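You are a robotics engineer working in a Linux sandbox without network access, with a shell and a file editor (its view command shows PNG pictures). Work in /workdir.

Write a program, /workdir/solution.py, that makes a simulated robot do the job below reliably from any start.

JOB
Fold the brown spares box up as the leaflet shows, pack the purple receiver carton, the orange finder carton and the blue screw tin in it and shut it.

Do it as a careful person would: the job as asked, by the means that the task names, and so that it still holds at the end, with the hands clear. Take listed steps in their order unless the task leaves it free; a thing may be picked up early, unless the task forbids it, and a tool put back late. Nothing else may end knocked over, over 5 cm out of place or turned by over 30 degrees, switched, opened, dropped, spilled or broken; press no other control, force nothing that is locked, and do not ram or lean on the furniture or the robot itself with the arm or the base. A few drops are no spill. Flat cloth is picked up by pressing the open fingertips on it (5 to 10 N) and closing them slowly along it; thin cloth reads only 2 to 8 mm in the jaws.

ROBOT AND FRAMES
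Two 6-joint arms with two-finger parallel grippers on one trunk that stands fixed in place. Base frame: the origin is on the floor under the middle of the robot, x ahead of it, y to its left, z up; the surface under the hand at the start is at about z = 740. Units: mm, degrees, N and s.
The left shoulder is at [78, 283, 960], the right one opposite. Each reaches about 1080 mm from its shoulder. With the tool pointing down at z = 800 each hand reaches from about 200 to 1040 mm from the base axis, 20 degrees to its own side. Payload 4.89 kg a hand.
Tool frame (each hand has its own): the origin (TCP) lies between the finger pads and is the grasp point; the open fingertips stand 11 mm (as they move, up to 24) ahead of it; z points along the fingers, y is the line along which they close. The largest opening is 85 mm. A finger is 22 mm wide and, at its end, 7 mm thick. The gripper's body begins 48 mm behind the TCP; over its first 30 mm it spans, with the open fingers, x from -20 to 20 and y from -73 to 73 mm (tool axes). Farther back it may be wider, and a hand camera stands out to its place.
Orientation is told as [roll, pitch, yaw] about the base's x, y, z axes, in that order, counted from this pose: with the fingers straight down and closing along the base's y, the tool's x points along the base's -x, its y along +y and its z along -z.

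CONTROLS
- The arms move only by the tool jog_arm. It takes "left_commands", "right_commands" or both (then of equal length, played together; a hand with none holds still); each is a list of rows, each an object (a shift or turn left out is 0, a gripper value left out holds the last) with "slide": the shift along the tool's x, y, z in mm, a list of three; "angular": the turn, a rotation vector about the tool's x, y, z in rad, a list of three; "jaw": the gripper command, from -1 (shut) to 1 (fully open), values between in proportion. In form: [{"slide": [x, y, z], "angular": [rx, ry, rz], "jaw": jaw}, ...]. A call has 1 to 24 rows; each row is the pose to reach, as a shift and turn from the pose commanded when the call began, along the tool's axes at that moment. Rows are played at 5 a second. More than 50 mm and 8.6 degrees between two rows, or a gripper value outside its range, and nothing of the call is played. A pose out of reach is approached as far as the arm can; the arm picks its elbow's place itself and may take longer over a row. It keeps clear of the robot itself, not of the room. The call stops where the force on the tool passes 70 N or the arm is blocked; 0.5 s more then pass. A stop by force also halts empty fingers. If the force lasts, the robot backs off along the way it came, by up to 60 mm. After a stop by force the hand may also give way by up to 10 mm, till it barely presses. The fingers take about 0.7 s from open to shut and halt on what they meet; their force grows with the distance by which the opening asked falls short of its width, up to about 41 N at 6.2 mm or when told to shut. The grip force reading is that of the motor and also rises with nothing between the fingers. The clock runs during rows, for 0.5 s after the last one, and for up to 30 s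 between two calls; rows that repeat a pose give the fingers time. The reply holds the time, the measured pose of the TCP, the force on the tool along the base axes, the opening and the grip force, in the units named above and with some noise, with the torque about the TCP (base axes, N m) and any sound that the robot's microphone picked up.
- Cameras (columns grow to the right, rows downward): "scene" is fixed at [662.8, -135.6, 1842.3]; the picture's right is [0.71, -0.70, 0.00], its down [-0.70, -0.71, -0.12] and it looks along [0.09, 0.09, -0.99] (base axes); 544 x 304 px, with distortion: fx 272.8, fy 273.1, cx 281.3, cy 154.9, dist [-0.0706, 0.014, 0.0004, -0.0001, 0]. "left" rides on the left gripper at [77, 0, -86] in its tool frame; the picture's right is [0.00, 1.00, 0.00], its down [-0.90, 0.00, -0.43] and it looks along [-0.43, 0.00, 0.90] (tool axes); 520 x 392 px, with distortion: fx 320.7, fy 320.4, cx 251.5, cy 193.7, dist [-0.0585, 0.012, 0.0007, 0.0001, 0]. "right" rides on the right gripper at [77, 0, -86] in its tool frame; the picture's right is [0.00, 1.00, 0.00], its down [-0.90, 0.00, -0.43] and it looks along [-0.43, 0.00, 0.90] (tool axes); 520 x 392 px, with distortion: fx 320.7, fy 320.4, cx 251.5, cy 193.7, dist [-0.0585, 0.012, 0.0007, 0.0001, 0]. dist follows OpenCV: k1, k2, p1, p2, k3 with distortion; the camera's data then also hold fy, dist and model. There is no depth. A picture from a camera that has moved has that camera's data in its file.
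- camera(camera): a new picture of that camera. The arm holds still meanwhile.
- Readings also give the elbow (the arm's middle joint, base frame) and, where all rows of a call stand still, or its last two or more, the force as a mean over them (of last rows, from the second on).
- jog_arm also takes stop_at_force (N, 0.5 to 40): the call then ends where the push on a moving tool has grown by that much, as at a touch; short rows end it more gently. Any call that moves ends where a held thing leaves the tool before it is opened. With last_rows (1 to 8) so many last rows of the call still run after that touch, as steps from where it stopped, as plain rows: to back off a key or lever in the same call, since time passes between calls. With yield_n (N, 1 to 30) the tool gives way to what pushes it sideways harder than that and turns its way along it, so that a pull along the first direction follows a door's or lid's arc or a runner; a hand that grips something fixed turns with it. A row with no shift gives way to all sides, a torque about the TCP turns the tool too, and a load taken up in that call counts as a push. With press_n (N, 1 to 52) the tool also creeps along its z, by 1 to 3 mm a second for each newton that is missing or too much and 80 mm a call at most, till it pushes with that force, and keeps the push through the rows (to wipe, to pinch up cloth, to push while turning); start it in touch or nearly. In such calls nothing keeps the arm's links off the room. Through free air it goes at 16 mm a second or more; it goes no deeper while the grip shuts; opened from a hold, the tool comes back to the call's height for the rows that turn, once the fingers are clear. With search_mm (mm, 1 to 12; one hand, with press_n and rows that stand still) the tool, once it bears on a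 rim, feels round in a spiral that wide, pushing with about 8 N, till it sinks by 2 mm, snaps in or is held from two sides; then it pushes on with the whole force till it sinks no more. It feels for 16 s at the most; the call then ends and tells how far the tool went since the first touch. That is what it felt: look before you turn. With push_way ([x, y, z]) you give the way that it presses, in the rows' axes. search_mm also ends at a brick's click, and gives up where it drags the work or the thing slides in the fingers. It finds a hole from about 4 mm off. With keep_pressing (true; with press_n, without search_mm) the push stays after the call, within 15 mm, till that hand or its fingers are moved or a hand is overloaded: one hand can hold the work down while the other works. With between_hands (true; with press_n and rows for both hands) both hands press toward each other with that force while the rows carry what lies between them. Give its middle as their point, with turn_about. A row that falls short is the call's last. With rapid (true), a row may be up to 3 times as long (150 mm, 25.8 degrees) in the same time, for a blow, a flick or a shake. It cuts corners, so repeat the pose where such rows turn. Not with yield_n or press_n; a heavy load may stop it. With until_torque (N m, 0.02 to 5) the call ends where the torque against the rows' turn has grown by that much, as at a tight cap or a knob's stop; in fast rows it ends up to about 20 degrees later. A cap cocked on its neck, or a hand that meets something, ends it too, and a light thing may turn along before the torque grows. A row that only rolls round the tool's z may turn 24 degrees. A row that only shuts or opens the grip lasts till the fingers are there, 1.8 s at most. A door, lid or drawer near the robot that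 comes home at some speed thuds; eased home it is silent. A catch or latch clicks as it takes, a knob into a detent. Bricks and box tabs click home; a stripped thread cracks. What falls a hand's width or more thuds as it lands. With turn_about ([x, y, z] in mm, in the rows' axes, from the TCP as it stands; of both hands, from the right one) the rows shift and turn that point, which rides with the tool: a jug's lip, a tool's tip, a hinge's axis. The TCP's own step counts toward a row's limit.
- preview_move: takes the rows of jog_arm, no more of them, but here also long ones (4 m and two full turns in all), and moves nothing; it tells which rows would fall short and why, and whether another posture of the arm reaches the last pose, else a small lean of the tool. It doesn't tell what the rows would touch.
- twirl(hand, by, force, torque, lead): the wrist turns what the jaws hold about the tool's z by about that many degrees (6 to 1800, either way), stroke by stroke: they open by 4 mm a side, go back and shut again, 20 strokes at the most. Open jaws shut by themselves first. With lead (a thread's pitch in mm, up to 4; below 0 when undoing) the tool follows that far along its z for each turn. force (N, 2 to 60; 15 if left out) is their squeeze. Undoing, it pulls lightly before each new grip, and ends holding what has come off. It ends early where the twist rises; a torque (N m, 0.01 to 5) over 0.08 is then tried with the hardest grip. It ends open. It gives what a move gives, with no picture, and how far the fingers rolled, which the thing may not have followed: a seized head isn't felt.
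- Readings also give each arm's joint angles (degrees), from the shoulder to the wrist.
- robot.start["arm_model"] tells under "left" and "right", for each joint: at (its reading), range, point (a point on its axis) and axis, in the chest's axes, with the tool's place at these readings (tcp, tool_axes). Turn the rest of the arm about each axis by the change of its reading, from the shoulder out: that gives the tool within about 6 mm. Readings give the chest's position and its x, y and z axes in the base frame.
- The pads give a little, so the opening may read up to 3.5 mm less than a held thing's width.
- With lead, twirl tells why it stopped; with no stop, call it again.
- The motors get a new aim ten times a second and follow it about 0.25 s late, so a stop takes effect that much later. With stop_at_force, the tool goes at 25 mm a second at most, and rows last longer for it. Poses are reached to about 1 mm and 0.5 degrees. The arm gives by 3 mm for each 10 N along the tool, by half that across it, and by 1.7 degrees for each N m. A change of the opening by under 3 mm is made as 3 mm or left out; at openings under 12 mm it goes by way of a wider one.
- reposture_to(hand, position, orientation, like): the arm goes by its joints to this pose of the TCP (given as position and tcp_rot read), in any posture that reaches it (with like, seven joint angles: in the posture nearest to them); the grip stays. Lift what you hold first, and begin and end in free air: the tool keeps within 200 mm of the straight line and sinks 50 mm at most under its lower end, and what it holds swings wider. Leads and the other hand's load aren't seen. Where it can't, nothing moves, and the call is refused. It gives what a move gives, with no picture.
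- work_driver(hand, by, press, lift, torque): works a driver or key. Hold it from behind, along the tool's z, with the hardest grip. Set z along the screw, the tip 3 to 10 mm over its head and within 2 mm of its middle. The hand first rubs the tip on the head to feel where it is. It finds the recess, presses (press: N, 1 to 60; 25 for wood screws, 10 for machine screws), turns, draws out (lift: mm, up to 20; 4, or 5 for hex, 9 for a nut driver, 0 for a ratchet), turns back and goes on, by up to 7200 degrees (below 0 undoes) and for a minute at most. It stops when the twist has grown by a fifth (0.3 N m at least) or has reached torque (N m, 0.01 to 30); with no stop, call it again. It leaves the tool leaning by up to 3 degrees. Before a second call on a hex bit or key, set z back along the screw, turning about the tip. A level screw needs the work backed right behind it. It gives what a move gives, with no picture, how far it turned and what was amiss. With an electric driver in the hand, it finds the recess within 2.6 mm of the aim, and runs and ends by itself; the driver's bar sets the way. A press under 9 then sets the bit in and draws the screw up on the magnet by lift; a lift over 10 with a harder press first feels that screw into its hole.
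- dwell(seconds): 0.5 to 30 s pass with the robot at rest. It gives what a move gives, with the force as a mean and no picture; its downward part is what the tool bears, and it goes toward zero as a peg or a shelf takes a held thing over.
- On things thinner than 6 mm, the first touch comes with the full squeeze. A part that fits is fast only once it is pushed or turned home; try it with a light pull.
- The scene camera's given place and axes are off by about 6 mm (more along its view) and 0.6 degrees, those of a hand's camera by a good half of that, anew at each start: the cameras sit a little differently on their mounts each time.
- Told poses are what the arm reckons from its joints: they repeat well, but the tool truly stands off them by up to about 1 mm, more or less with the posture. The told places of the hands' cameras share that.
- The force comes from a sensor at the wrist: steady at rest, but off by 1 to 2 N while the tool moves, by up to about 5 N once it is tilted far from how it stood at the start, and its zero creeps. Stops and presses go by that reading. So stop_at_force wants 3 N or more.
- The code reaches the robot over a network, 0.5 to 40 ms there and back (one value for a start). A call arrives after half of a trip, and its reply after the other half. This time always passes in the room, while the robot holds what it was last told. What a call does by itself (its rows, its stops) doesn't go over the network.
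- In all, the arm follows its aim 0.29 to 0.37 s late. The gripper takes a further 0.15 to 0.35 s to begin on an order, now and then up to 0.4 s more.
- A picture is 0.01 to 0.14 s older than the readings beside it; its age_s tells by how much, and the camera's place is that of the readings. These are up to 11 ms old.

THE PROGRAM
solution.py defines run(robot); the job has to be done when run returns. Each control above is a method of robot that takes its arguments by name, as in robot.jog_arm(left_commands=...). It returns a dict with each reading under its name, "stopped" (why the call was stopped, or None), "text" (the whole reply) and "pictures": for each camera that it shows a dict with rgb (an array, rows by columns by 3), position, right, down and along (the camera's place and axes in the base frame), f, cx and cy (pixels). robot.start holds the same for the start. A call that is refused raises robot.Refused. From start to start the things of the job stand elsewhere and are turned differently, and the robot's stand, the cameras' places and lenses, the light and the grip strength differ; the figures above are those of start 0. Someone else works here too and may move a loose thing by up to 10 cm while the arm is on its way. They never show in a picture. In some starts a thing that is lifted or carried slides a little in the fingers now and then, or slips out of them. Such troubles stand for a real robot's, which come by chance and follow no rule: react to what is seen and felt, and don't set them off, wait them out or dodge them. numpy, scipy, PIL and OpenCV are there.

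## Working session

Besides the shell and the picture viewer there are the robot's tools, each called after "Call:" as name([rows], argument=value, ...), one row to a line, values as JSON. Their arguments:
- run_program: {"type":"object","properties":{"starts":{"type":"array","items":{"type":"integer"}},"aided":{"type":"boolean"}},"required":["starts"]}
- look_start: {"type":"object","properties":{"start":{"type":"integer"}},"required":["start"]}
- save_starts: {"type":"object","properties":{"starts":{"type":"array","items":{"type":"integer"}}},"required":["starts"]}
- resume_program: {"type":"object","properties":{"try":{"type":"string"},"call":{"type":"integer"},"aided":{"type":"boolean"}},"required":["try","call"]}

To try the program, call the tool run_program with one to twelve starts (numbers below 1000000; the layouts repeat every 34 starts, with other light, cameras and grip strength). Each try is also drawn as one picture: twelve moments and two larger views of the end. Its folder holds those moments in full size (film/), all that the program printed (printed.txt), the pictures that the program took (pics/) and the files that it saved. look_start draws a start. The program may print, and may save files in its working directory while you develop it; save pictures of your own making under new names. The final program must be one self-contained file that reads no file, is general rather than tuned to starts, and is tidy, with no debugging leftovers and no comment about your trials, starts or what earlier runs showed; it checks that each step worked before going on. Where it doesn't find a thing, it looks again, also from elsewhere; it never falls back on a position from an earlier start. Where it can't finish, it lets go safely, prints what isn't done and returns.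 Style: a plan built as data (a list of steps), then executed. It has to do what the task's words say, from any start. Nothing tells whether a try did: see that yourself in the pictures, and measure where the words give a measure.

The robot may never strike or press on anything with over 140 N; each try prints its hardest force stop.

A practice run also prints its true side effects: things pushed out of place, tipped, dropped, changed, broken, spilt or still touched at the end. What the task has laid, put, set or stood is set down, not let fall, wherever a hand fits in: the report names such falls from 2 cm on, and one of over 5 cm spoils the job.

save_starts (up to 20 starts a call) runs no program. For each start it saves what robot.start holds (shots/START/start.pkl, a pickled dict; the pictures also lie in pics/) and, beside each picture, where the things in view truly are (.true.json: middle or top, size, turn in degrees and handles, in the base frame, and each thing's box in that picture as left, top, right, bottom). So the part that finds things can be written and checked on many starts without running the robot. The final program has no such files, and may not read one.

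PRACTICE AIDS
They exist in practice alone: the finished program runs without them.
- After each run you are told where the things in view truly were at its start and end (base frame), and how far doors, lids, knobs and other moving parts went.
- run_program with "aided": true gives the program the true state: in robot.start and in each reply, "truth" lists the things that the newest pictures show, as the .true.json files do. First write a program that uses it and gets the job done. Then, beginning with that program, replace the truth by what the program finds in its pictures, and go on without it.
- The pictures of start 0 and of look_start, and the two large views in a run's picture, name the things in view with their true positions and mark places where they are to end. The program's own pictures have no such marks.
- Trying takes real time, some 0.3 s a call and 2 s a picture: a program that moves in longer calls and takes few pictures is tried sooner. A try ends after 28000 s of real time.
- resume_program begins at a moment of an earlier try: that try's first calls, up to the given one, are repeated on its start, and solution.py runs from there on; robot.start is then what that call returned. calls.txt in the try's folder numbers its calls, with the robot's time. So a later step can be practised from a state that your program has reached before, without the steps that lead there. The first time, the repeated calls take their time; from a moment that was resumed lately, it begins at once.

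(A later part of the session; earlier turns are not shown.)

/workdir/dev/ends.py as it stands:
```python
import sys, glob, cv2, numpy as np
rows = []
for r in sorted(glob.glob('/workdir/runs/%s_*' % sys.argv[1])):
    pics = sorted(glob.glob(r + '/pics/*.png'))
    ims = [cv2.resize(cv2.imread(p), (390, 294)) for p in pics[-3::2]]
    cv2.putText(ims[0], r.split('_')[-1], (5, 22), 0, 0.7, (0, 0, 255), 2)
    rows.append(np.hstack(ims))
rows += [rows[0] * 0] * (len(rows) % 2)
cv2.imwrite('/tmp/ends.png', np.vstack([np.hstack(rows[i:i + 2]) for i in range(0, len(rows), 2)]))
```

View /tmp/ends.png

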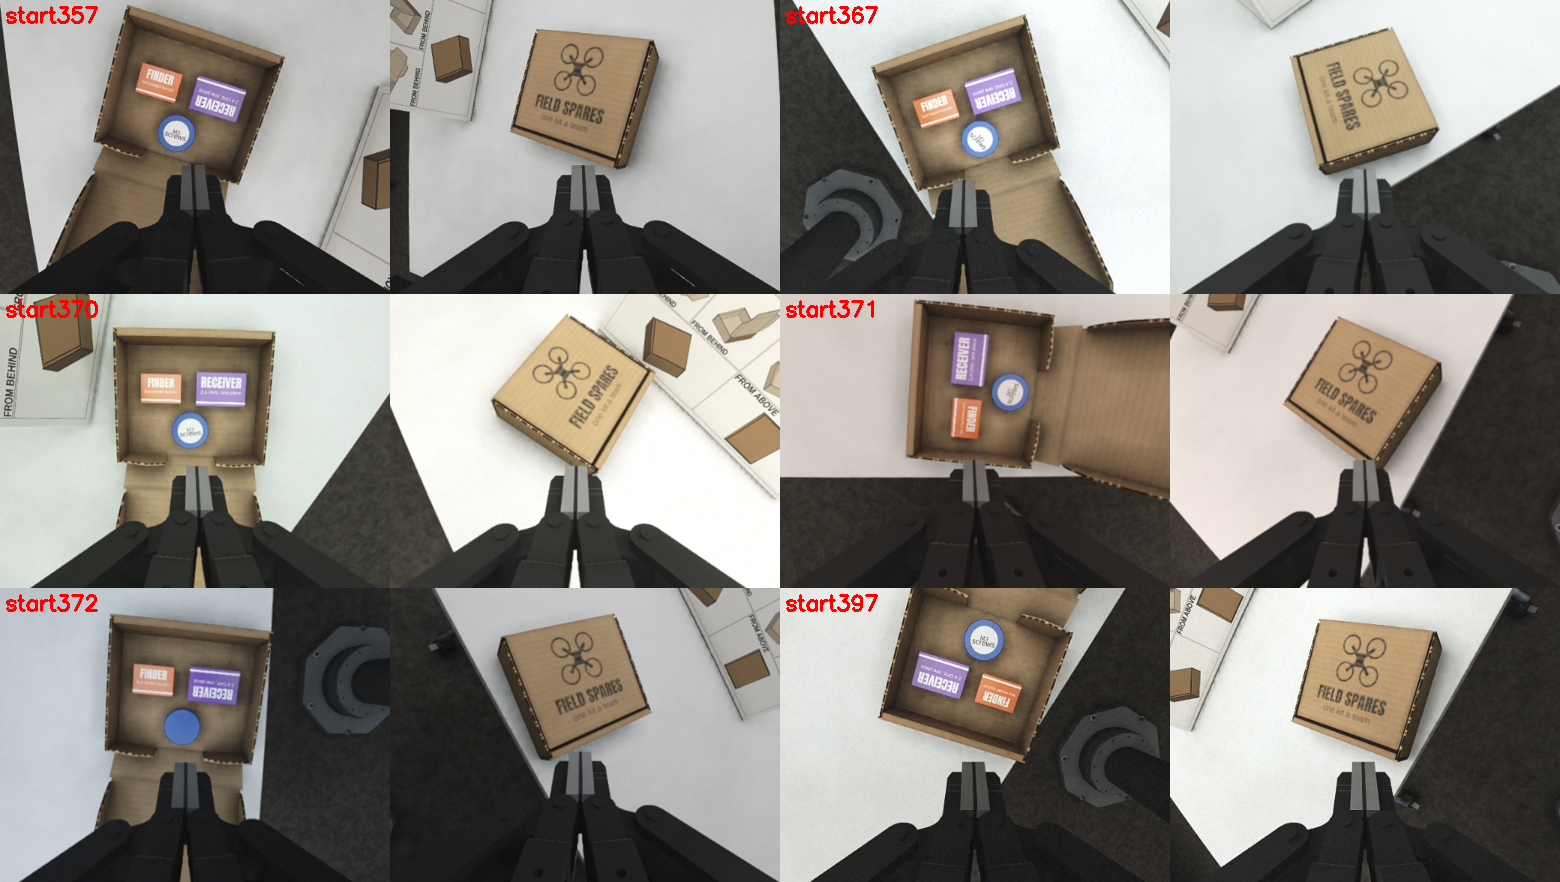

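Call:
run_program(starts=[367,370,371,372,357,397], aided=false)

```text
start 367: the program ran to its end; ended at 990 s after 415 calls; force stops 0; side effects: none; picture: runs/084_start367/film.png
truly, at the start (base frame, mm): brown spares box middle [794.0, 98.0, 741.0], turned -165.0 degrees; purple receiver carton middle [751.0, 519.0, 749.0], turned 169.0 degrees; brown spares box inside top [794.0, 96.0, 743.0], turned -165.0 degrees; orange finder carton middle [828.0, 352.0, 749.0], turned 40.0 degrees; blue screw tin middle [707.0, -159.0, 749.0], turned -93.0 degrees; brown spares box right lid wing middle [747.0, -120.0, 741.0], turned to 0.0 degrees (shut 90.0, open 0.0); brown spares box right back ear middle [712.0, -27.0, 741.0], turned to 0.0 degrees (shut 90.0, open 0.0); brown spares box right side middle [687.0, 70.0, 741.0], turned to 0.0 degrees (shut 90.0, open 0.0); brown spares box inner wall middle [754.0, 248.0, 741.0], turned to 0.0 degrees (shut 90.0, open 0.0); brown spares box lid middle [843.0, -92.0, 741.0], turned to 0.0 degrees (shut 90.0, open 0.0); brown spares box wall top middle [761.0, 222.0, 741.0], turned to -0.0 degrees (shut 90.0, open 0.0); brown spares box back wall middle [819.0, 0.0, 741.0], turned to -0.0 degrees (shut 90.0, open 0.0); brown spares box lid flap middle [867.0, -180.0, 741.0], turned to 0.0 degrees (shut 90.0, open 0.0); brown spares box front wall middle [768.0, 195.0, 741.0], turned to -0.0 degrees (shut 90.0, open 0.0); brown spares box right front ear middle [661.0, 169.0, 741.0], turned to -0.0 degrees (shut 90.0, open 0.0); brown spares box left front ear middle [874.0, 225.0, 741.0], turned to -0.0 degrees (shut 90.0, open 0.0)
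truly, at the end (base frame, mm): brown spares box middle [736.0, 190.0, 741.0], turned 167.0 degrees; purple receiver carton middle [773.0, 193.0, 752.0], turned 167.0 degrees; brown spares box inside top [736.0, 188.0, 743.0], turned 167.0 degrees; orange finder carton middle [701.0, 210.0, 752.0], turned -13.0 degrees; blue screw tin middle [729.0, 149.0, 752.0], turned -77.0 degrees; brown spares box right lid wing middle [657.0, 203.0, 770.0], turned to 95.6 degrees (shut 90.0, open 0.0); brown spares box right side middle [652.0, 209.0, 766.0], turned to 89.4 degrees (shut 90.0, open 0.0); brown spares box wall top middle [752.0, 262.0, 790.0], turned to 90.5 degrees (shut 90.0, open 0.0); brown spares box lid middle [735.0, 183.0, 789.0], turned to 93.2 degrees (shut 90.0, open 0.0); brown spares box right back ear middle [662.0, 131.0, 766.0], turned to 89.4 degrees (shut 90.0, open 0.0); brown spares box lid flap middle [751.0, 254.0, 768.0], turned to 86.4 degrees (shut 90.0, open 0.0); brown spares box inner wall middle [752.0, 258.0, 766.0], turned to 88.7 degrees (shut 90.0, open 0.0); brown spares box front wall middle [753.0, 265.0, 766.0], turned to 89.4 degrees (shut 90.0, open 0.0); brown spares box back wall middle [720.0, 114.0, 766.0], turned to 87.4 degrees (shut 90.0, open 0.0); brown spares box left lid wing middle [813.0, 169.0, 770.0], turned to 97.2 degrees (shut 90.0, open 0.0); brown spares box left back ear middle [779.0, 105.0, 766.0], turned to 89.4 degrees (shut 90.0, open 0.0)
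truly, parts that move: brown spares box right lid wing turns from 90 (shut) to 0 (open) degrees: 0 at the start, 0 to 162.4 on the way, 95.6 at the end; brown spares box right back ear turns from 90 (shut) to 0 (open) degrees: 0 at the start, -54.8 to 163.5 on the way, 89.4 at the end; brown spares box right side turns from 90 (shut) to 0 (open) degrees: 0 at the start, 0 to 153.4 on the way, 89.4 at the end; brown spares box inner wall turns from 90 (shut) to 0 (open) degrees: 0 at the start, 0 to 109.2 on the way, 88.7 at the end; brown spares box lid turns from 90 (shut) to 0 (open) degrees: 0 at the start, -0.2 to 93.2 on the way, 93.2 at the end; brown spares box wall top turns from 90 (shut) to 0 (open) degrees: -0 at the start, -0 to 96.9 on the way, 90.5 at the end; brown spares box back wall turns from 90 (shut) to 0 (open) degrees: -0 at the start, -0 to 90.5 on the way, 87.4 at the end; brown spares box lid flap turns from 90 (shut) to 0 (open) degrees: 0 at the start, 0 to 110.4 on the way, 86.4 at the end
done: fold the right side up
done: fold the left side up
done: turn the left front ear in
done: turn the right back ear in
done: turn the left back ear in
done: turn the right front ear in
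done: stand the front wall up
done: roll the inner wall in
done: press the tabs home
done: fold the back wall up
done: fold the right wing up
done: fold the flap up
done: fold the left wing up
done: set the box on its floor
done: pack the purple receiver carton
done: pack the orange finder carton
done: pack the blue screw tin
done: shut the lid
The box is folded, packed and shut.

start 370: the program ran to its end; ended at 1016 s after 423 calls; force stops 0; side effects: none; picture: runs/084_start370/film.png
truly, at the start (base frame, mm): brown spares box middle [736.0, 30.0, 741.0], turned 117.0 degrees; purple receiver carton middle [341.0, 132.0, 749.0], turned -87.0 degrees; brown spares box inside top [735.0, 29.0, 743.0], turned 117.0 degrees; orange finder carton middle [286.0, -68.0, 749.0], turned -114.0 degrees; blue screw tin middle [951.0, 54.0, 749.0], turned 67.0 degrees; leaflet middle [717.0, 348.0, 873.0], turned 17.0 degrees; brown spares box right side middle [687.0, 129.0, 741.0], turned to -0.0 degrees (shut 90.0, open 0.0); brown spares box right front ear middle [778.0, 174.0, 741.0], turned to -0.0 degrees (shut 90.0, open 0.0); brown spares box left lid wing middle [603.0, -149.0, 741.0], turned to 0.0 degrees (shut 90.0, open 0.0); brown spares box left back ear middle [696.0, -114.0, 741.0], turned to 0.0 degrees (shut 90.0, open 0.0); brown spares box right back ear middle [597.0, 83.0, 741.0], turned to 0.0 degrees (shut 90.0, open 0.0); brown spares box left side middle [786.0, -69.0, 741.0], turned to 0.0 degrees (shut 90.0, open 0.0); brown spares box front wall middle [827.0, 75.0, 741.0], turned to -0.0 degrees (shut 90.0, open 0.0); brown spares box wall top middle [851.0, 87.0, 741.0], turned to -0.0 degrees (shut 90.0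, open 0.0); brown spares box inner wall middle [875.0, 99.0, 741.0], turned to 0.0 degrees (shut 90.0, open 0.0); brown spares box right lid wing middle [513.0, 30.0, 741.0], turned to 0.0 degrees (shut 90.0, open 0.0)
truly, at the end (base frame, mm): brown spares box middle [645.0, 92.0, 741.0], turned 118.0 degrees; purple receiver carton middle [674.0, 67.0, 752.0], turned -62.0 degrees; brown spares box inside top [643.0, 91.0, 743.0], turned 118.0 degrees; orange finder carton middle [638.0, 132.0, 752.0], turned -62.0 degrees; blue screw tin middle [609.0, 75.0, 752.0], turned -55.0 degrees; brown spares box left lid wing middle [679.0, 19.0, 770.0], turned to 96.3 degrees (shut 90.0, open 0.0); brown spares box left side middle [686.0, 16.0, 766.0], turned to 89.5 degrees (shut 90.0, open 0.0); brown spares box wall top middle [710.0, 127.0, 790.0], turned to 88.1 degrees (shut 90.0, open 0.0); brown spares box lid middle [639.0, 89.0, 788.0], turned to 93.7 degrees (shut 90.0, open 0.0); brown spares box lid flap middle [702.0, 123.0, 767.0], turned to 86.0 degrees (shut 90.0, open 0.0); brown spares box left back ear middle [609.0, 4.0, 766.0], turned to 89.4 degrees (shut 90.0, open 0.0); brown spares box inner wall middle [706.0, 125.0, 766.0], turned to 91.0 degrees (shut 90.0, open 0.0); brown spares box front wall middle [713.0, 128.0, 766.0], turned to 89.4 degrees (shut 90.0, open 0.0); brown spares box right back ear middle [552.0, 110.0, 766.0], turned to 89.4 degrees (shut 90.0, open 0.0); brown spares box right lid wing middle [603.0, 160.0, 770.0], turned to 96.5 degrees (shut 90.0, open 0.0); brown spares box right side middle [604.0, 168.0, 766.0], turned to 89.4 degrees (shut 90.0, open 0.0)
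truly, parts that move: brown spares box right side turns from 90 (shut) to 0 (open) degrees: -0 at the start, -0 to 156.9 on the way, 89.4 at the end; brown spares box right front ear turns from 90 (shut) to 0 (open) degrees: -0 at the start, -66.2 to 160.2 on the way, 89.6 at the end; brown spares box left lid wing turns from 90 (shut) to 0 (open) degrees: 0 at the start, 0 to 163.5 on the way, 96.3 at the end; brown spares box left back ear turns from 90 (shut) to 0 (open) degrees: 0 at the start, -65.8 to 159.1 on the way, 89.4 at the end; brown spares box right back ear turns from 90 (shut) to 0 (open) degrees: 0 at the start, -66.1 to 159 on the way, 89.4 at the end; brown spares box left side turns from 90 (shut) to 0 (open) degrees: 0 at the start, 0 to 156.8 on the way, 89.5 at the end; brown spares box front wall turns from 90 (shut) to 0 (open) degrees: -0 at the start, -0.1 to 91.3 on the way, 89.4 at the end; brown spares box wall top turns from 90 (shut) to 0 (open) degrees: -0 at the start, -0 to 97.1 on the way, 88.1 at the end
done: fold the left side up
done: fold the right side up
done: turn the right back ear in
done: turn the right front ear in
done: turn the left back ear in
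done: turn the left front ear in
done: stand the front wall up
done: roll the inner wall in
done: press the tabs home
done: fold the back wall up
done: fold the right wing up
done: fold the flap up
done: fold the left wing up
done: set the box on its floor
done: pack the purple receiver carton
done: pack the orange finder carton
done: pack the blue screw tin
done: shut the lid
The box is folded, packed and shut.

start 371: the program ran to its end; ended at 1017 s after 431 calls; force stops 0; side effects: none; picture: runs/084_start371/film.png
truly, at the start (base frame, mm): brown spares box middle [825.0, -47.0, 741.0], turned 172.0 degrees; purple receiver carton middle [771.0, 343.0, 749.0], turned 15.0 degrees; brown spares box inside top [825.0, -48.0, 743.0], turned 172.0 degrees; orange finder carton middle [936.0, 183.0, 749.0], turned -130.0 degrees; blue screw tin middle [779.0, -397.0, 749.0], turned -46.0 degrees; brown spares box right lid wing middle [698.0, -230.0, 741.0], turned to 0.0 degrees (shut 90.0, open 0.0); brown spares box lid flap middle [785.0, -331.0, 741.0], turned to 0.0 degrees (shut 90.0, open 0.0); brown spares box lid middle [797.0, -241.0, 741.0], turned to 0.0 degrees (shut 90.0, open 0.0); brown spares box right back ear middle [702.0, -130.0, 741.0], turned to 0.0 degrees (shut 90.0, open 0.0); brown spares box back wall middle [811.0, -146.0, 741.0], turned to -0.0 degrees (shut 90.0, open 0.0); brown spares box left lid wing middle [896.0, -258.0, 741.0], turned to 0.0 degrees (shut 90.0, open 0.0); brown spares box right side middle [716.0, -31.0, 741.0], turned to 0.0 degrees (shut 90.0, open 0.0); brown spares box left back ear middle [920.0, -162.0, 741.0], turned to 0.0 degrees (shut 90.0, open 0.0); brown spares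 box right front ear middle [731.0, 70.0, 741.0], turned to -0.0 degrees (shut 90.0, open 0.0)
truly, at the end (base frame, mm): brown spares box middle [736.0, 74.0, 741.0], turned 174.0 degrees; purple receiver carton middle [772.0, 84.0, 752.0], turned -6.0 degrees; brown spares box inside top [736.0, 73.0, 743.0], turned 174.0 degrees; orange finder carton middle [699.0, 89.0, 752.0], turned 174.0 degrees; brown spares box right lid wing middle [655.0, 78.0, 769.0], turned to 95.3 degrees (shut 90.0, open 0.0); brown spares box right side middle [650.0, 83.0, 766.0], turned to 89.7 degrees (shut 90.0, open 0.0); brown spares box wall top middle [743.0, 148.0, 790.0], turned to 88.3 degrees (shut 90.0, open 0.0); brown spares box lid middle [735.0, 67.0, 788.0], turned to 93.9 degrees (shut 90.0, open 0.0); brown spares box lid flap middle [742.0, 139.0, 766.0], turned to 85.8 degrees (shut 90.0, open 0.0); brown spares box inner wall middle [743.0, 144.0, 766.0], turned to 90.8 degrees (shut 90.0, open 0.0); brown spares box front wall middle [744.0, 151.0, 766.0], turned to 89.4 degrees (shut 90.0, open 0.0); brown spares box right back ear middle [669.0, 7.0, 766.0], turned to 89.4 degrees (shut 90.0, open 0.0); brown spares box back wall middle [728.0, -3.0, 766.0], turned to 87.5 degrees (shut 90.0, open 0.0); brown spares box left lid wing middle [815.0, 62.0, 770.0], turned to 97.5 degrees (shut 90.0, open 0.0); brown spares box left side middle [822.0, 66.0, 766.0], turned to 89.5 degrees (shut 90.0, open 0.0); brown spares box left back ear middle [788.0, -5.0, 766.0], turned to 89.4 degrees (shut 90.0, open 0.0)
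truly, parts that move: brown spares box right lid wing turns from 90 (shut) to 0 (open) degrees: 0 at the start, 0 to 161.6 on the way, 95.3 at the end; brown spares box lid flap turns from 90 (shut) to 0 (open) degrees: 0 at the start, 0 to 109.5 on the way, 85.8 at the end; brown spares box lid turns from 90 (shut) to 0 (open) degrees: 0 at the start, -0.2 to 93.9 on the way, 93.9 at the end; brown spares box right back ear turns from 90 (shut) to 0 (open) degrees: 0 at the start, -55.7 to 159.2 on the way, 89.4 at the end; brown spares box back wall turns from 90 (shut) to 0 (open) degrees: -0 at the start, -0 to 90.5 on the way, 87.5 at the end; brown spares box left lid wing turns from 90 (shut) to 0 (open) degrees: 0 at the start, 0 to 166.3 on the way, 97.5 at the end; brown spares box right side turns from 90 (shut) to 0 (open) degrees: 0 at the start, 0 to 153.7 on the way, 89.7 at the end; brown spares box left back ear turns from 90 (shut) to 0 (open) degrees: 0 at the start, -66.6 to 159.5 on the way, 89.4 at the end
done: fold the right side up
done: fold the left side up
done: turn the left front ear in
done: turn the right back ear in
done: turn the right front ear in
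done: turn the left back ear in
done: stand the front wall up
done: roll the inner wall in
done: press the tabs home
done: fold the back wall up
done: fold the right wing up
done: fold the flap up
done: fold the left wing up
done: set the box on its floor
done: pack the purple receiver carton
done: pack the orange finder carton
done: pack the blue screw tin
done: shut the lid
The box is folded, packed and shut.

start 372: the program ran to its end; ended at 1095 s after 467 calls; force stops 0; side effects: none; picture: runs/084_start372/film.png
truly, at the start (base frame, mm): brown spares box middle [784.0, 19.0, 741.0], turned 8.0 degrees; purple receiver carton middle [745.0, 382.0, 749.0], turned 167.0 degrees; brown spares box inside top [784.0, 21.0, 743.0], turned 8.0 degrees; orange finder carton middle [650.0, 400.0, 749.0], turned -115.0 degrees; blue screw tin middle [775.0, -238.0, 749.0], turned -103.0 degrees; brown spares box left front ear middle [689.0, -97.0, 741.0], turned to -0.0 degrees (shut 90.0, open 0.0); brown spares box inner wall middle [805.0, -134.0, 741.0], turned to 0.0 degrees (shut 90.0, open 0.0); brown spares box wall top middle [801.0, -108.0, 741.0], turned to -0.0 degrees (shut 90.0, open 0.0); brown spares box left side middle [675.0, 4.0, 741.0], turned to 0.0 degrees (shut 90.0, open 0.0); brown spares box front wall middle [798.0, -81.0, 741.0], turned to -0.0 degrees (shut 90.0, open 0.0); brown spares box left lid wing middle [658.0, 203.0, 741.0], turned to 0.0 degrees (shut 90.0, open 0.0); brown spares box lid flap middle [745.0, 304.0, 741.0], turned to 0.0 degrees (shut 90.0, open 0.0); brown spares box left back ear middle [661.0, 104.0, 741.0], turned to 0.0 degrees (shut 90.0, open 0.0); brown spares box lid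 middle [758.0, 214.0, 741.0], turned to 0.0 degrees (shut 90.0, open 0.0); brown spares box right front ear middle [908.0, -67.0, 741.0], turned to -0.0 degrees (shut 90.0, open 0.0); brown spares box back wall middle [771.0, 119.0, 741.0], turned to -0.0 degrees (shut 90.0, open 0.0)
truly, at the end (base frame, mm): brown spares box inside top [721.0, 22.0, 743.0], turned -6.0 degrees; brown spares box left lid wing middle [641.0, 33.0, 770.0], turned to 96.4 degrees (shut 90.0, open 0.0); brown spares box left side middle [634.0, 30.0, 766.0], turned to 90.1 degrees (shut 90.0, open 0.0); brown spares box wall top middle [712.0, -53.0, 790.0], turned to 90.6 degrees (shut 90.0, open 0.0); brown spares box lid middle [721.0, 27.0, 788.0], turned to 93.5 degrees (shut 90.0, open 0.0); brown spares box lid flap middle [713.0, -45.0, 767.0], turned to 86.1 degrees (shut 90.0, open 0.0); brown spares box inner wall middle [713.0, -49.0, 766.0], turned to 88.6 degrees (shut 90.0, open 0.0); brown spares box front wall middle [712.0, -56.0, 766.0], turned to 89.4 degrees (shut 90.0, open 0.0); brown spares box back wall middle [729.0, 98.0, 766.0], turned to 87.5 degrees (shut 90.0, open 0.0); brown spares box right side middle [807.0, 11.0, 766.0], turned to 89.4 degrees (shut 90.0, open 0.0)
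truly, parts that move: brown spares box left front ear turns from 90 (shut) to 0 (open) degrees: -0 at the start, -60.2 to 160.1 on the way, 89.6 at the end; brown spares box inner wall turns from 90 (shut) to 0 (open) degrees: 0 at the start, 0 to 109.8 on the way, 88.6 at the end; brown spares box wall top turns from 90 (shut) to 0 (open) degrees: -0 at the start, -0 to 97.2 on the way, 90.6 at the end; brown spares box left side turns from 90 (shut) to 0 (open) degrees: 0 at the start, 0 to 155 on the way, 90.1 at the end; brown spares box front wall turns from 90 (shut) to 0 (open) degrees: -0 at the start, -0 to 92.2 on the way, 89.4 at the end; brown spares box left lid wing turns from 90 (shut) to 0 (open) degrees: 0 at the start, 0 to 163.5 on the way, 96.4 at the end; brown spares box lid flap turns from 90 (shut) to 0 (open) degrees: 0 at the start, 0 to 110.2 on the way, 86.1 at the end; brown spares box left back ear turns from 90 (shut) to 0 (open) degrees: 0 at the start, -60.1 to 160.3 on the way, 89.4 at the end
done: fold the left side up
done: fold the right side up
done: turn the right back ear in
done: turn the left front ear in
done: turn the left back ear in
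done: turn the right front ear in
done: stand the front wall up
done: roll the inner wall in
done: press the tabs home
done: fold the back wall up
done: fold the flap up
done: fold the right wing up
done: fold the left wing up
done: fold the back wall up
done: set the box on its floor
done: pack the purple receiver carton
done: pack the orange finder carton
pack the blue screw tin: the right hand was stopped on its way (stopped in row 8 (right hand): the held thing left the tool; the commanded pose is now the measured one)
done: pack the blue screw tin
done: shut the lid
The box is folded, packed and shut.

start 357: the program ran to its end; ended at 905 s after 396 calls; force stops 0; side effects: none; picture: runs/084_start357/film.png
truly, at the start (base frame, mm): brown spares box middle [567.0, -7.0, 741.0], turned -96.0 degrees; purple receiver carton middle [360.0, -171.0, 749.0], turned -146.0 degrees; brown spares box inside top [569.0, -8.0, 743.0], turned -96.0 degrees; orange finder carton middle [396.0, 151.0, 749.0], turned 80.0 degrees; blue screw tin middle [962.0, -152.0, 749.0], turned -30.0 degrees; leaflet middle [770.0, 295.0, 873.0], turned -13.0 degrees; brown spares box right side middle [556.0, -118.0, 741.0], turned to 0.0 degrees (shut 90.0, open 0.0); brown spares box right back ear middle [656.0, -128.0, 741.0], turned to 0.0 degrees (shut 90.0, open 0.0); brown spares box left side middle [579.0, 103.0, 741.0], turned to 0.0 degrees (shut 90.0, open 0.0); brown spares box right front ear middle [454.0, -107.0, 741.0], turned to -0.0 degrees (shut 90.0, open 0.0); brown spares box left back ear middle [678.0, 92.0, 741.0], turned to 0.0 degrees (shut 90.0, open 0.0); brown spares box left front ear middle [477.0, 113.0, 741.0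], turned to -0.0 degrees (shut 90.0, open 0.0); brown spares box right lid wing middle [755.0, -128.0, 741.0], turned to 0.0 degrees (shut 90.0, open 0.0); brown spares box left lid wing middle [776.0, 72.0, 741.0], turned to 0.0 degrees (shut 90.0, open 0.0); brown spares box back wall middle [668.0, -18.0, 741.0], turned to -0.0 degrees (shut 90.0, open 0.0); brown spares box front wall middle [467.0, 3.0, 741.0], turned to -0.0 degrees (shut 90.0, open 0.0)
truly, at the end (base frame, mm): brown spares box middle [560.0, -4.0, 741.0], turned -108.0 degrees; purple receiver carton middle [558.0, 35.0, 752.0], turned -107.0 degrees; brown spares box inside top [562.0, -4.0, 743.0], turned -108.0 degrees; orange finder carton middle [538.0, -36.0, 752.0], turned 73.0 degrees; brown spares box right lid wing middle [540.0, -81.0, 770.0], turned to 97.1 degrees (shut 90.0, open 0.0); brown spares box right side middle [533.0, -86.0, 766.0], turned to 89.4 degrees (shut 90.0, open 0.0); brown spares box wall top middle [490.0, 19.0, 790.0], turned to 85.8 degrees (shut 90.0, open 0.0); brown spares box lid middle [567.0, -6.0, 788.0], turned to 93.4 degrees (shut 90.0, open 0.0); brown spares box lid flap middle [498.0, 16.0, 768.0], turned to 86.3 degrees (shut 90.0, open 0.0); brown spares box inner wall middle [494.0, 18.0, 766.0], turned to 93.3 degrees (shut 90.0, open 0.0); brown spares box front wall middle [487.0, 20.0, 766.0], turned to 89.4 degrees (shut 90.0, open 0.0); brown spares box right back ear middle [612.0, -83.0, 766.0], turned to 89.4 degrees (shut 90.0, open 0.0); brown spares box back wall middle [634.0, -28.0, 766.0], turned to 87.5 degrees (shut 90.0, open 0.0); brown spares box left side middle [587.0, 79.0, 766.0], turned to 89.4 degrees (shut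 90.0, open 0.0); brown spares box left lid wing middle [589.0, 71.0, 770.0], turned to 97.8 degrees (shut 90.0, open 0.0); brown spares box left back ear middle [648.0, 31.0, 766.0], turned to 89.4 degrees (shut 90.0, open 0.0)
truly, parts that move: brown spares box right side turns from 90 (shut) to 0 (open) degrees: 0 at the start, 0 to 156.9 on the way, 89.4 at the end; brown spares box right back ear turns from 90 (shut) to 0 (open) degrees: 0 at the start, -66.1 to 157.5 on the way, 89.4 at the end; brown spares box left side turns from 90 (shut) to 0 (open) degrees: 0 at the start, 0 to 156.9 on the way, 89.4 at the end; brown spares box right front ear turns from 90 (shut) to 0 (open) degrees: -0 at the start, -66.1 to 160 on the way, 89.6 at the end; brown spares box left back ear turns from 90 (shut) to 0 (open) degrees: 0 at the start, -66.3 to 161.1 on the way, 89.4 at the end; brown spares box left front ear turns from 90 (shut) to 0 (open) degrees: -0 at the start, -66.4 to 159.2 on the way, 89.6 at the end; brown spares box right lid wing turns from 90 (shut) to 0 (open) degrees: 0 at the start, 0 to 164.8 on the way, 97.1 at the end; brown spares box left lid wing turns from 90 (shut) to 0 (open) degrees: 0 at the start, 0 to 166 on the way, 97.8 at the end
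done: fold the right side up
done: fold the left side up
done: turn the left front ear in
done: turn the right back ear in
done: turn the right front ear in
done: turn the left back ear in
done: stand the front wall up
done: roll the inner wall in
done: press the tabs home
done: fold the back wall up
done: fold the right wing up
done: fold the left wing up
done: fold the flap up
done: set the box on its floor
done: pack the purple receiver carton
done: pack the orange finder carton
done: pack the blue screw tin
done: shut the lid
The box is folded, packed and shut.

start 397: the program ran to its end; ended at 981 s after 412 calls; force stops 0; side effects: none; picture: runs/084_start397/film.png
truly, at the start (base frame, mm): brown spares box middle [782.0, -72.0, 741.0], turned 177.0 degrees; purple receiver carton middle [744.0, 363.0, 749.0], turned 78.0 degrees; brown spares box inside top [782.0, -73.0, 743.0], turned 177.0 degrees; orange finder carton middle [888.0, 357.0, 749.0], turned 124.0 degrees; blue screw tin middle [683.0, -418.0, 749.0], turned 156.0 degrees; brown spares box right lid wing middle [670.0, -264.0, 741.0], turned to 0.0 degrees (shut 90.0, open 0.0); brown spares box right back ear middle [666.0, -165.0, 741.0], turned to 0.0 degrees (shut 90.0, open 0.0); brown spares box lid middle [770.0, -267.0, 741.0], turned to 0.0 degrees (shut 90.0, open 0.0); brown spares box lid flap middle [765.0, -358.0, 741.0], turned to 0.0 degrees (shut 90.0, open 0.0); brown spares box back wall middle [776.0, -172.0, 741.0], turned to -0.0 degrees (shut 90.0, open 0.0); brown spares box right side middle [672.0, -65.0, 741.0], turned to 0.0 degrees (shut 90.0, open 0.0); brown spares box left lid wing middle [870.0, -277.0, 741.0], turned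 to 0.0 degrees (shut 90.0, open 0.0); brown spares box left back ear middle [886.0, -178.0, 741.0], turned to 0.0 degrees (shut 90.0, open 0.0); brown spares box inner wall middle [792.0, 83.0, 741.0], turned to 0.0 degrees (shut 90.0, open 0.0); brown spares box right front ear middle [678.0, 37.0, 741.0], turned to -0.0 degrees (shut 90.0, open 0.0); brown spares box wall top middle [790.0, 56.0, 741.0], turned to -0.0 degrees (shut 90.0, open 0.0)
truly, at the end (base frame, mm): brown spares box middle [721.0, 21.0, 741.0], turned -168.0 degrees; purple receiver carton middle [755.0, 41.0, 752.0], turned 12.0 degrees; brown spares box inside top [721.0, 20.0, 743.0], turned -168.0 degrees; orange finder carton middle [683.0, 25.0, 752.0], turned 12.0 degrees; brown spares box right lid wing middle [643.0, 0.0, 770.0], turned to 96.1 degrees (shut 90.0, open 0.0); brown spares box right side middle [636.0, 3.0, 766.0], turned to 90.1 degrees (shut 90.0, open 0.0); brown spares box wall top middle [705.0, 93.0, 790.0], turned to 84.8 degrees (shut 90.0, open 0.0); brown spares box lid middle [722.0, 14.0, 788.0], turned to 93.9 degrees (shut 90.0, open 0.0); brown spares box inner wall middle [706.0, 89.0, 766.0], turned to 94.3 degrees (shut 90.0, open 0.0); brown spares box lid flap middle [707.0, 85.0, 766.0], turned to 85.8 degrees (shut 90.0, open 0.0); brown spares box front wall middle [704.0, 96.0, 766.0], turned to 89.4 degrees (shut 90.0, open 0.0); brown spares box right back ear middle [678.0, -63.0, 765.0], turned to 89.4 degrees (shut 90.0, open 0.0); brown spares box back wall middle [737.0, -55.0, 766.0], turned to 87.5 degrees (shut 90.0, open 0.0); brown spares box left lid wing middle [799.0, 34.0, 770.0], turned to 97.2 degrees (shut 90.0, open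 0.0); brown spares box left side middle [805.0, 39.0, 766.0], turned to 90.0 degrees (shut 90.0, open 0.0); brown spares box left back ear middle [794.0, -38.0, 765.0], turned to 89.4 degrees (shut 90.0, open 0.0)
truly, parts that move: brown spares box right lid wing turns from 90 (shut) to 0 (open) degrees: 0 at the start, 0 to 163 on the way, 96.1 at the end; brown spares box right back ear turns from 90 (shut) to 0 (open) degrees: 0 at the start, -61.8 to 157.3 on the way, 89.4 at the end; brown spares box lid turns from 90 (shut) to 0 (open) degrees: 0 at the start, -0.3 to 93.9 on the way, 93.9 at the end; brown spares box lid flap turns from 90 (shut) to 0 (open) degrees: 0 at the start, 0 to 109.5 on the way, 85.8 at the end; brown spares box back wall turns from 90 (shut) to 0 (open) degrees: -0 at the start, -0.6 to 90.5 on the way, 87.5 at the end; brown spares box right side turns from 90 (shut) to 0 (open) degrees: 0 at the start, 0 to 155.5 on the way, 90.1 at the end; brown spares box left lid wing turns from 90 (shut) to 0 (open) degrees: 0 at the start, 0 to 165.2 on the way, 97.2 at the end; brown spares box left back ear turns from 90 (shut) to 0 (open) degrees: 0 at the start, -62.8 to 167.8 on the way, 89.4 at the end
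done: fold the right side up
done: fold the left side up
done: turn the left front ear in
done: turn the right back ear in
done: turn the right front ear in
done: turn the left back ear in
done: stand the front wall up
done: roll the inner wall in
done: press the tabs home
done: fold the back wall up
done: fold the flap up
done: fold the right wing up
done: fold the left wing up
done: set the box on its floor
done: pack the purple receiver carton
done: pack the orange finder carton
done: pack the blue screw tin
done: shut the lid
The box is folded, packed and shut.
```

```bash
cd /workdir && cmp solution.py old/final_v2.py && echo same; ls runs | grep -oE "start[0-9]+" | sort -u | grep -E "start(342|345|346|350)$"; python dev/ends.py 084
```

```text
same
```

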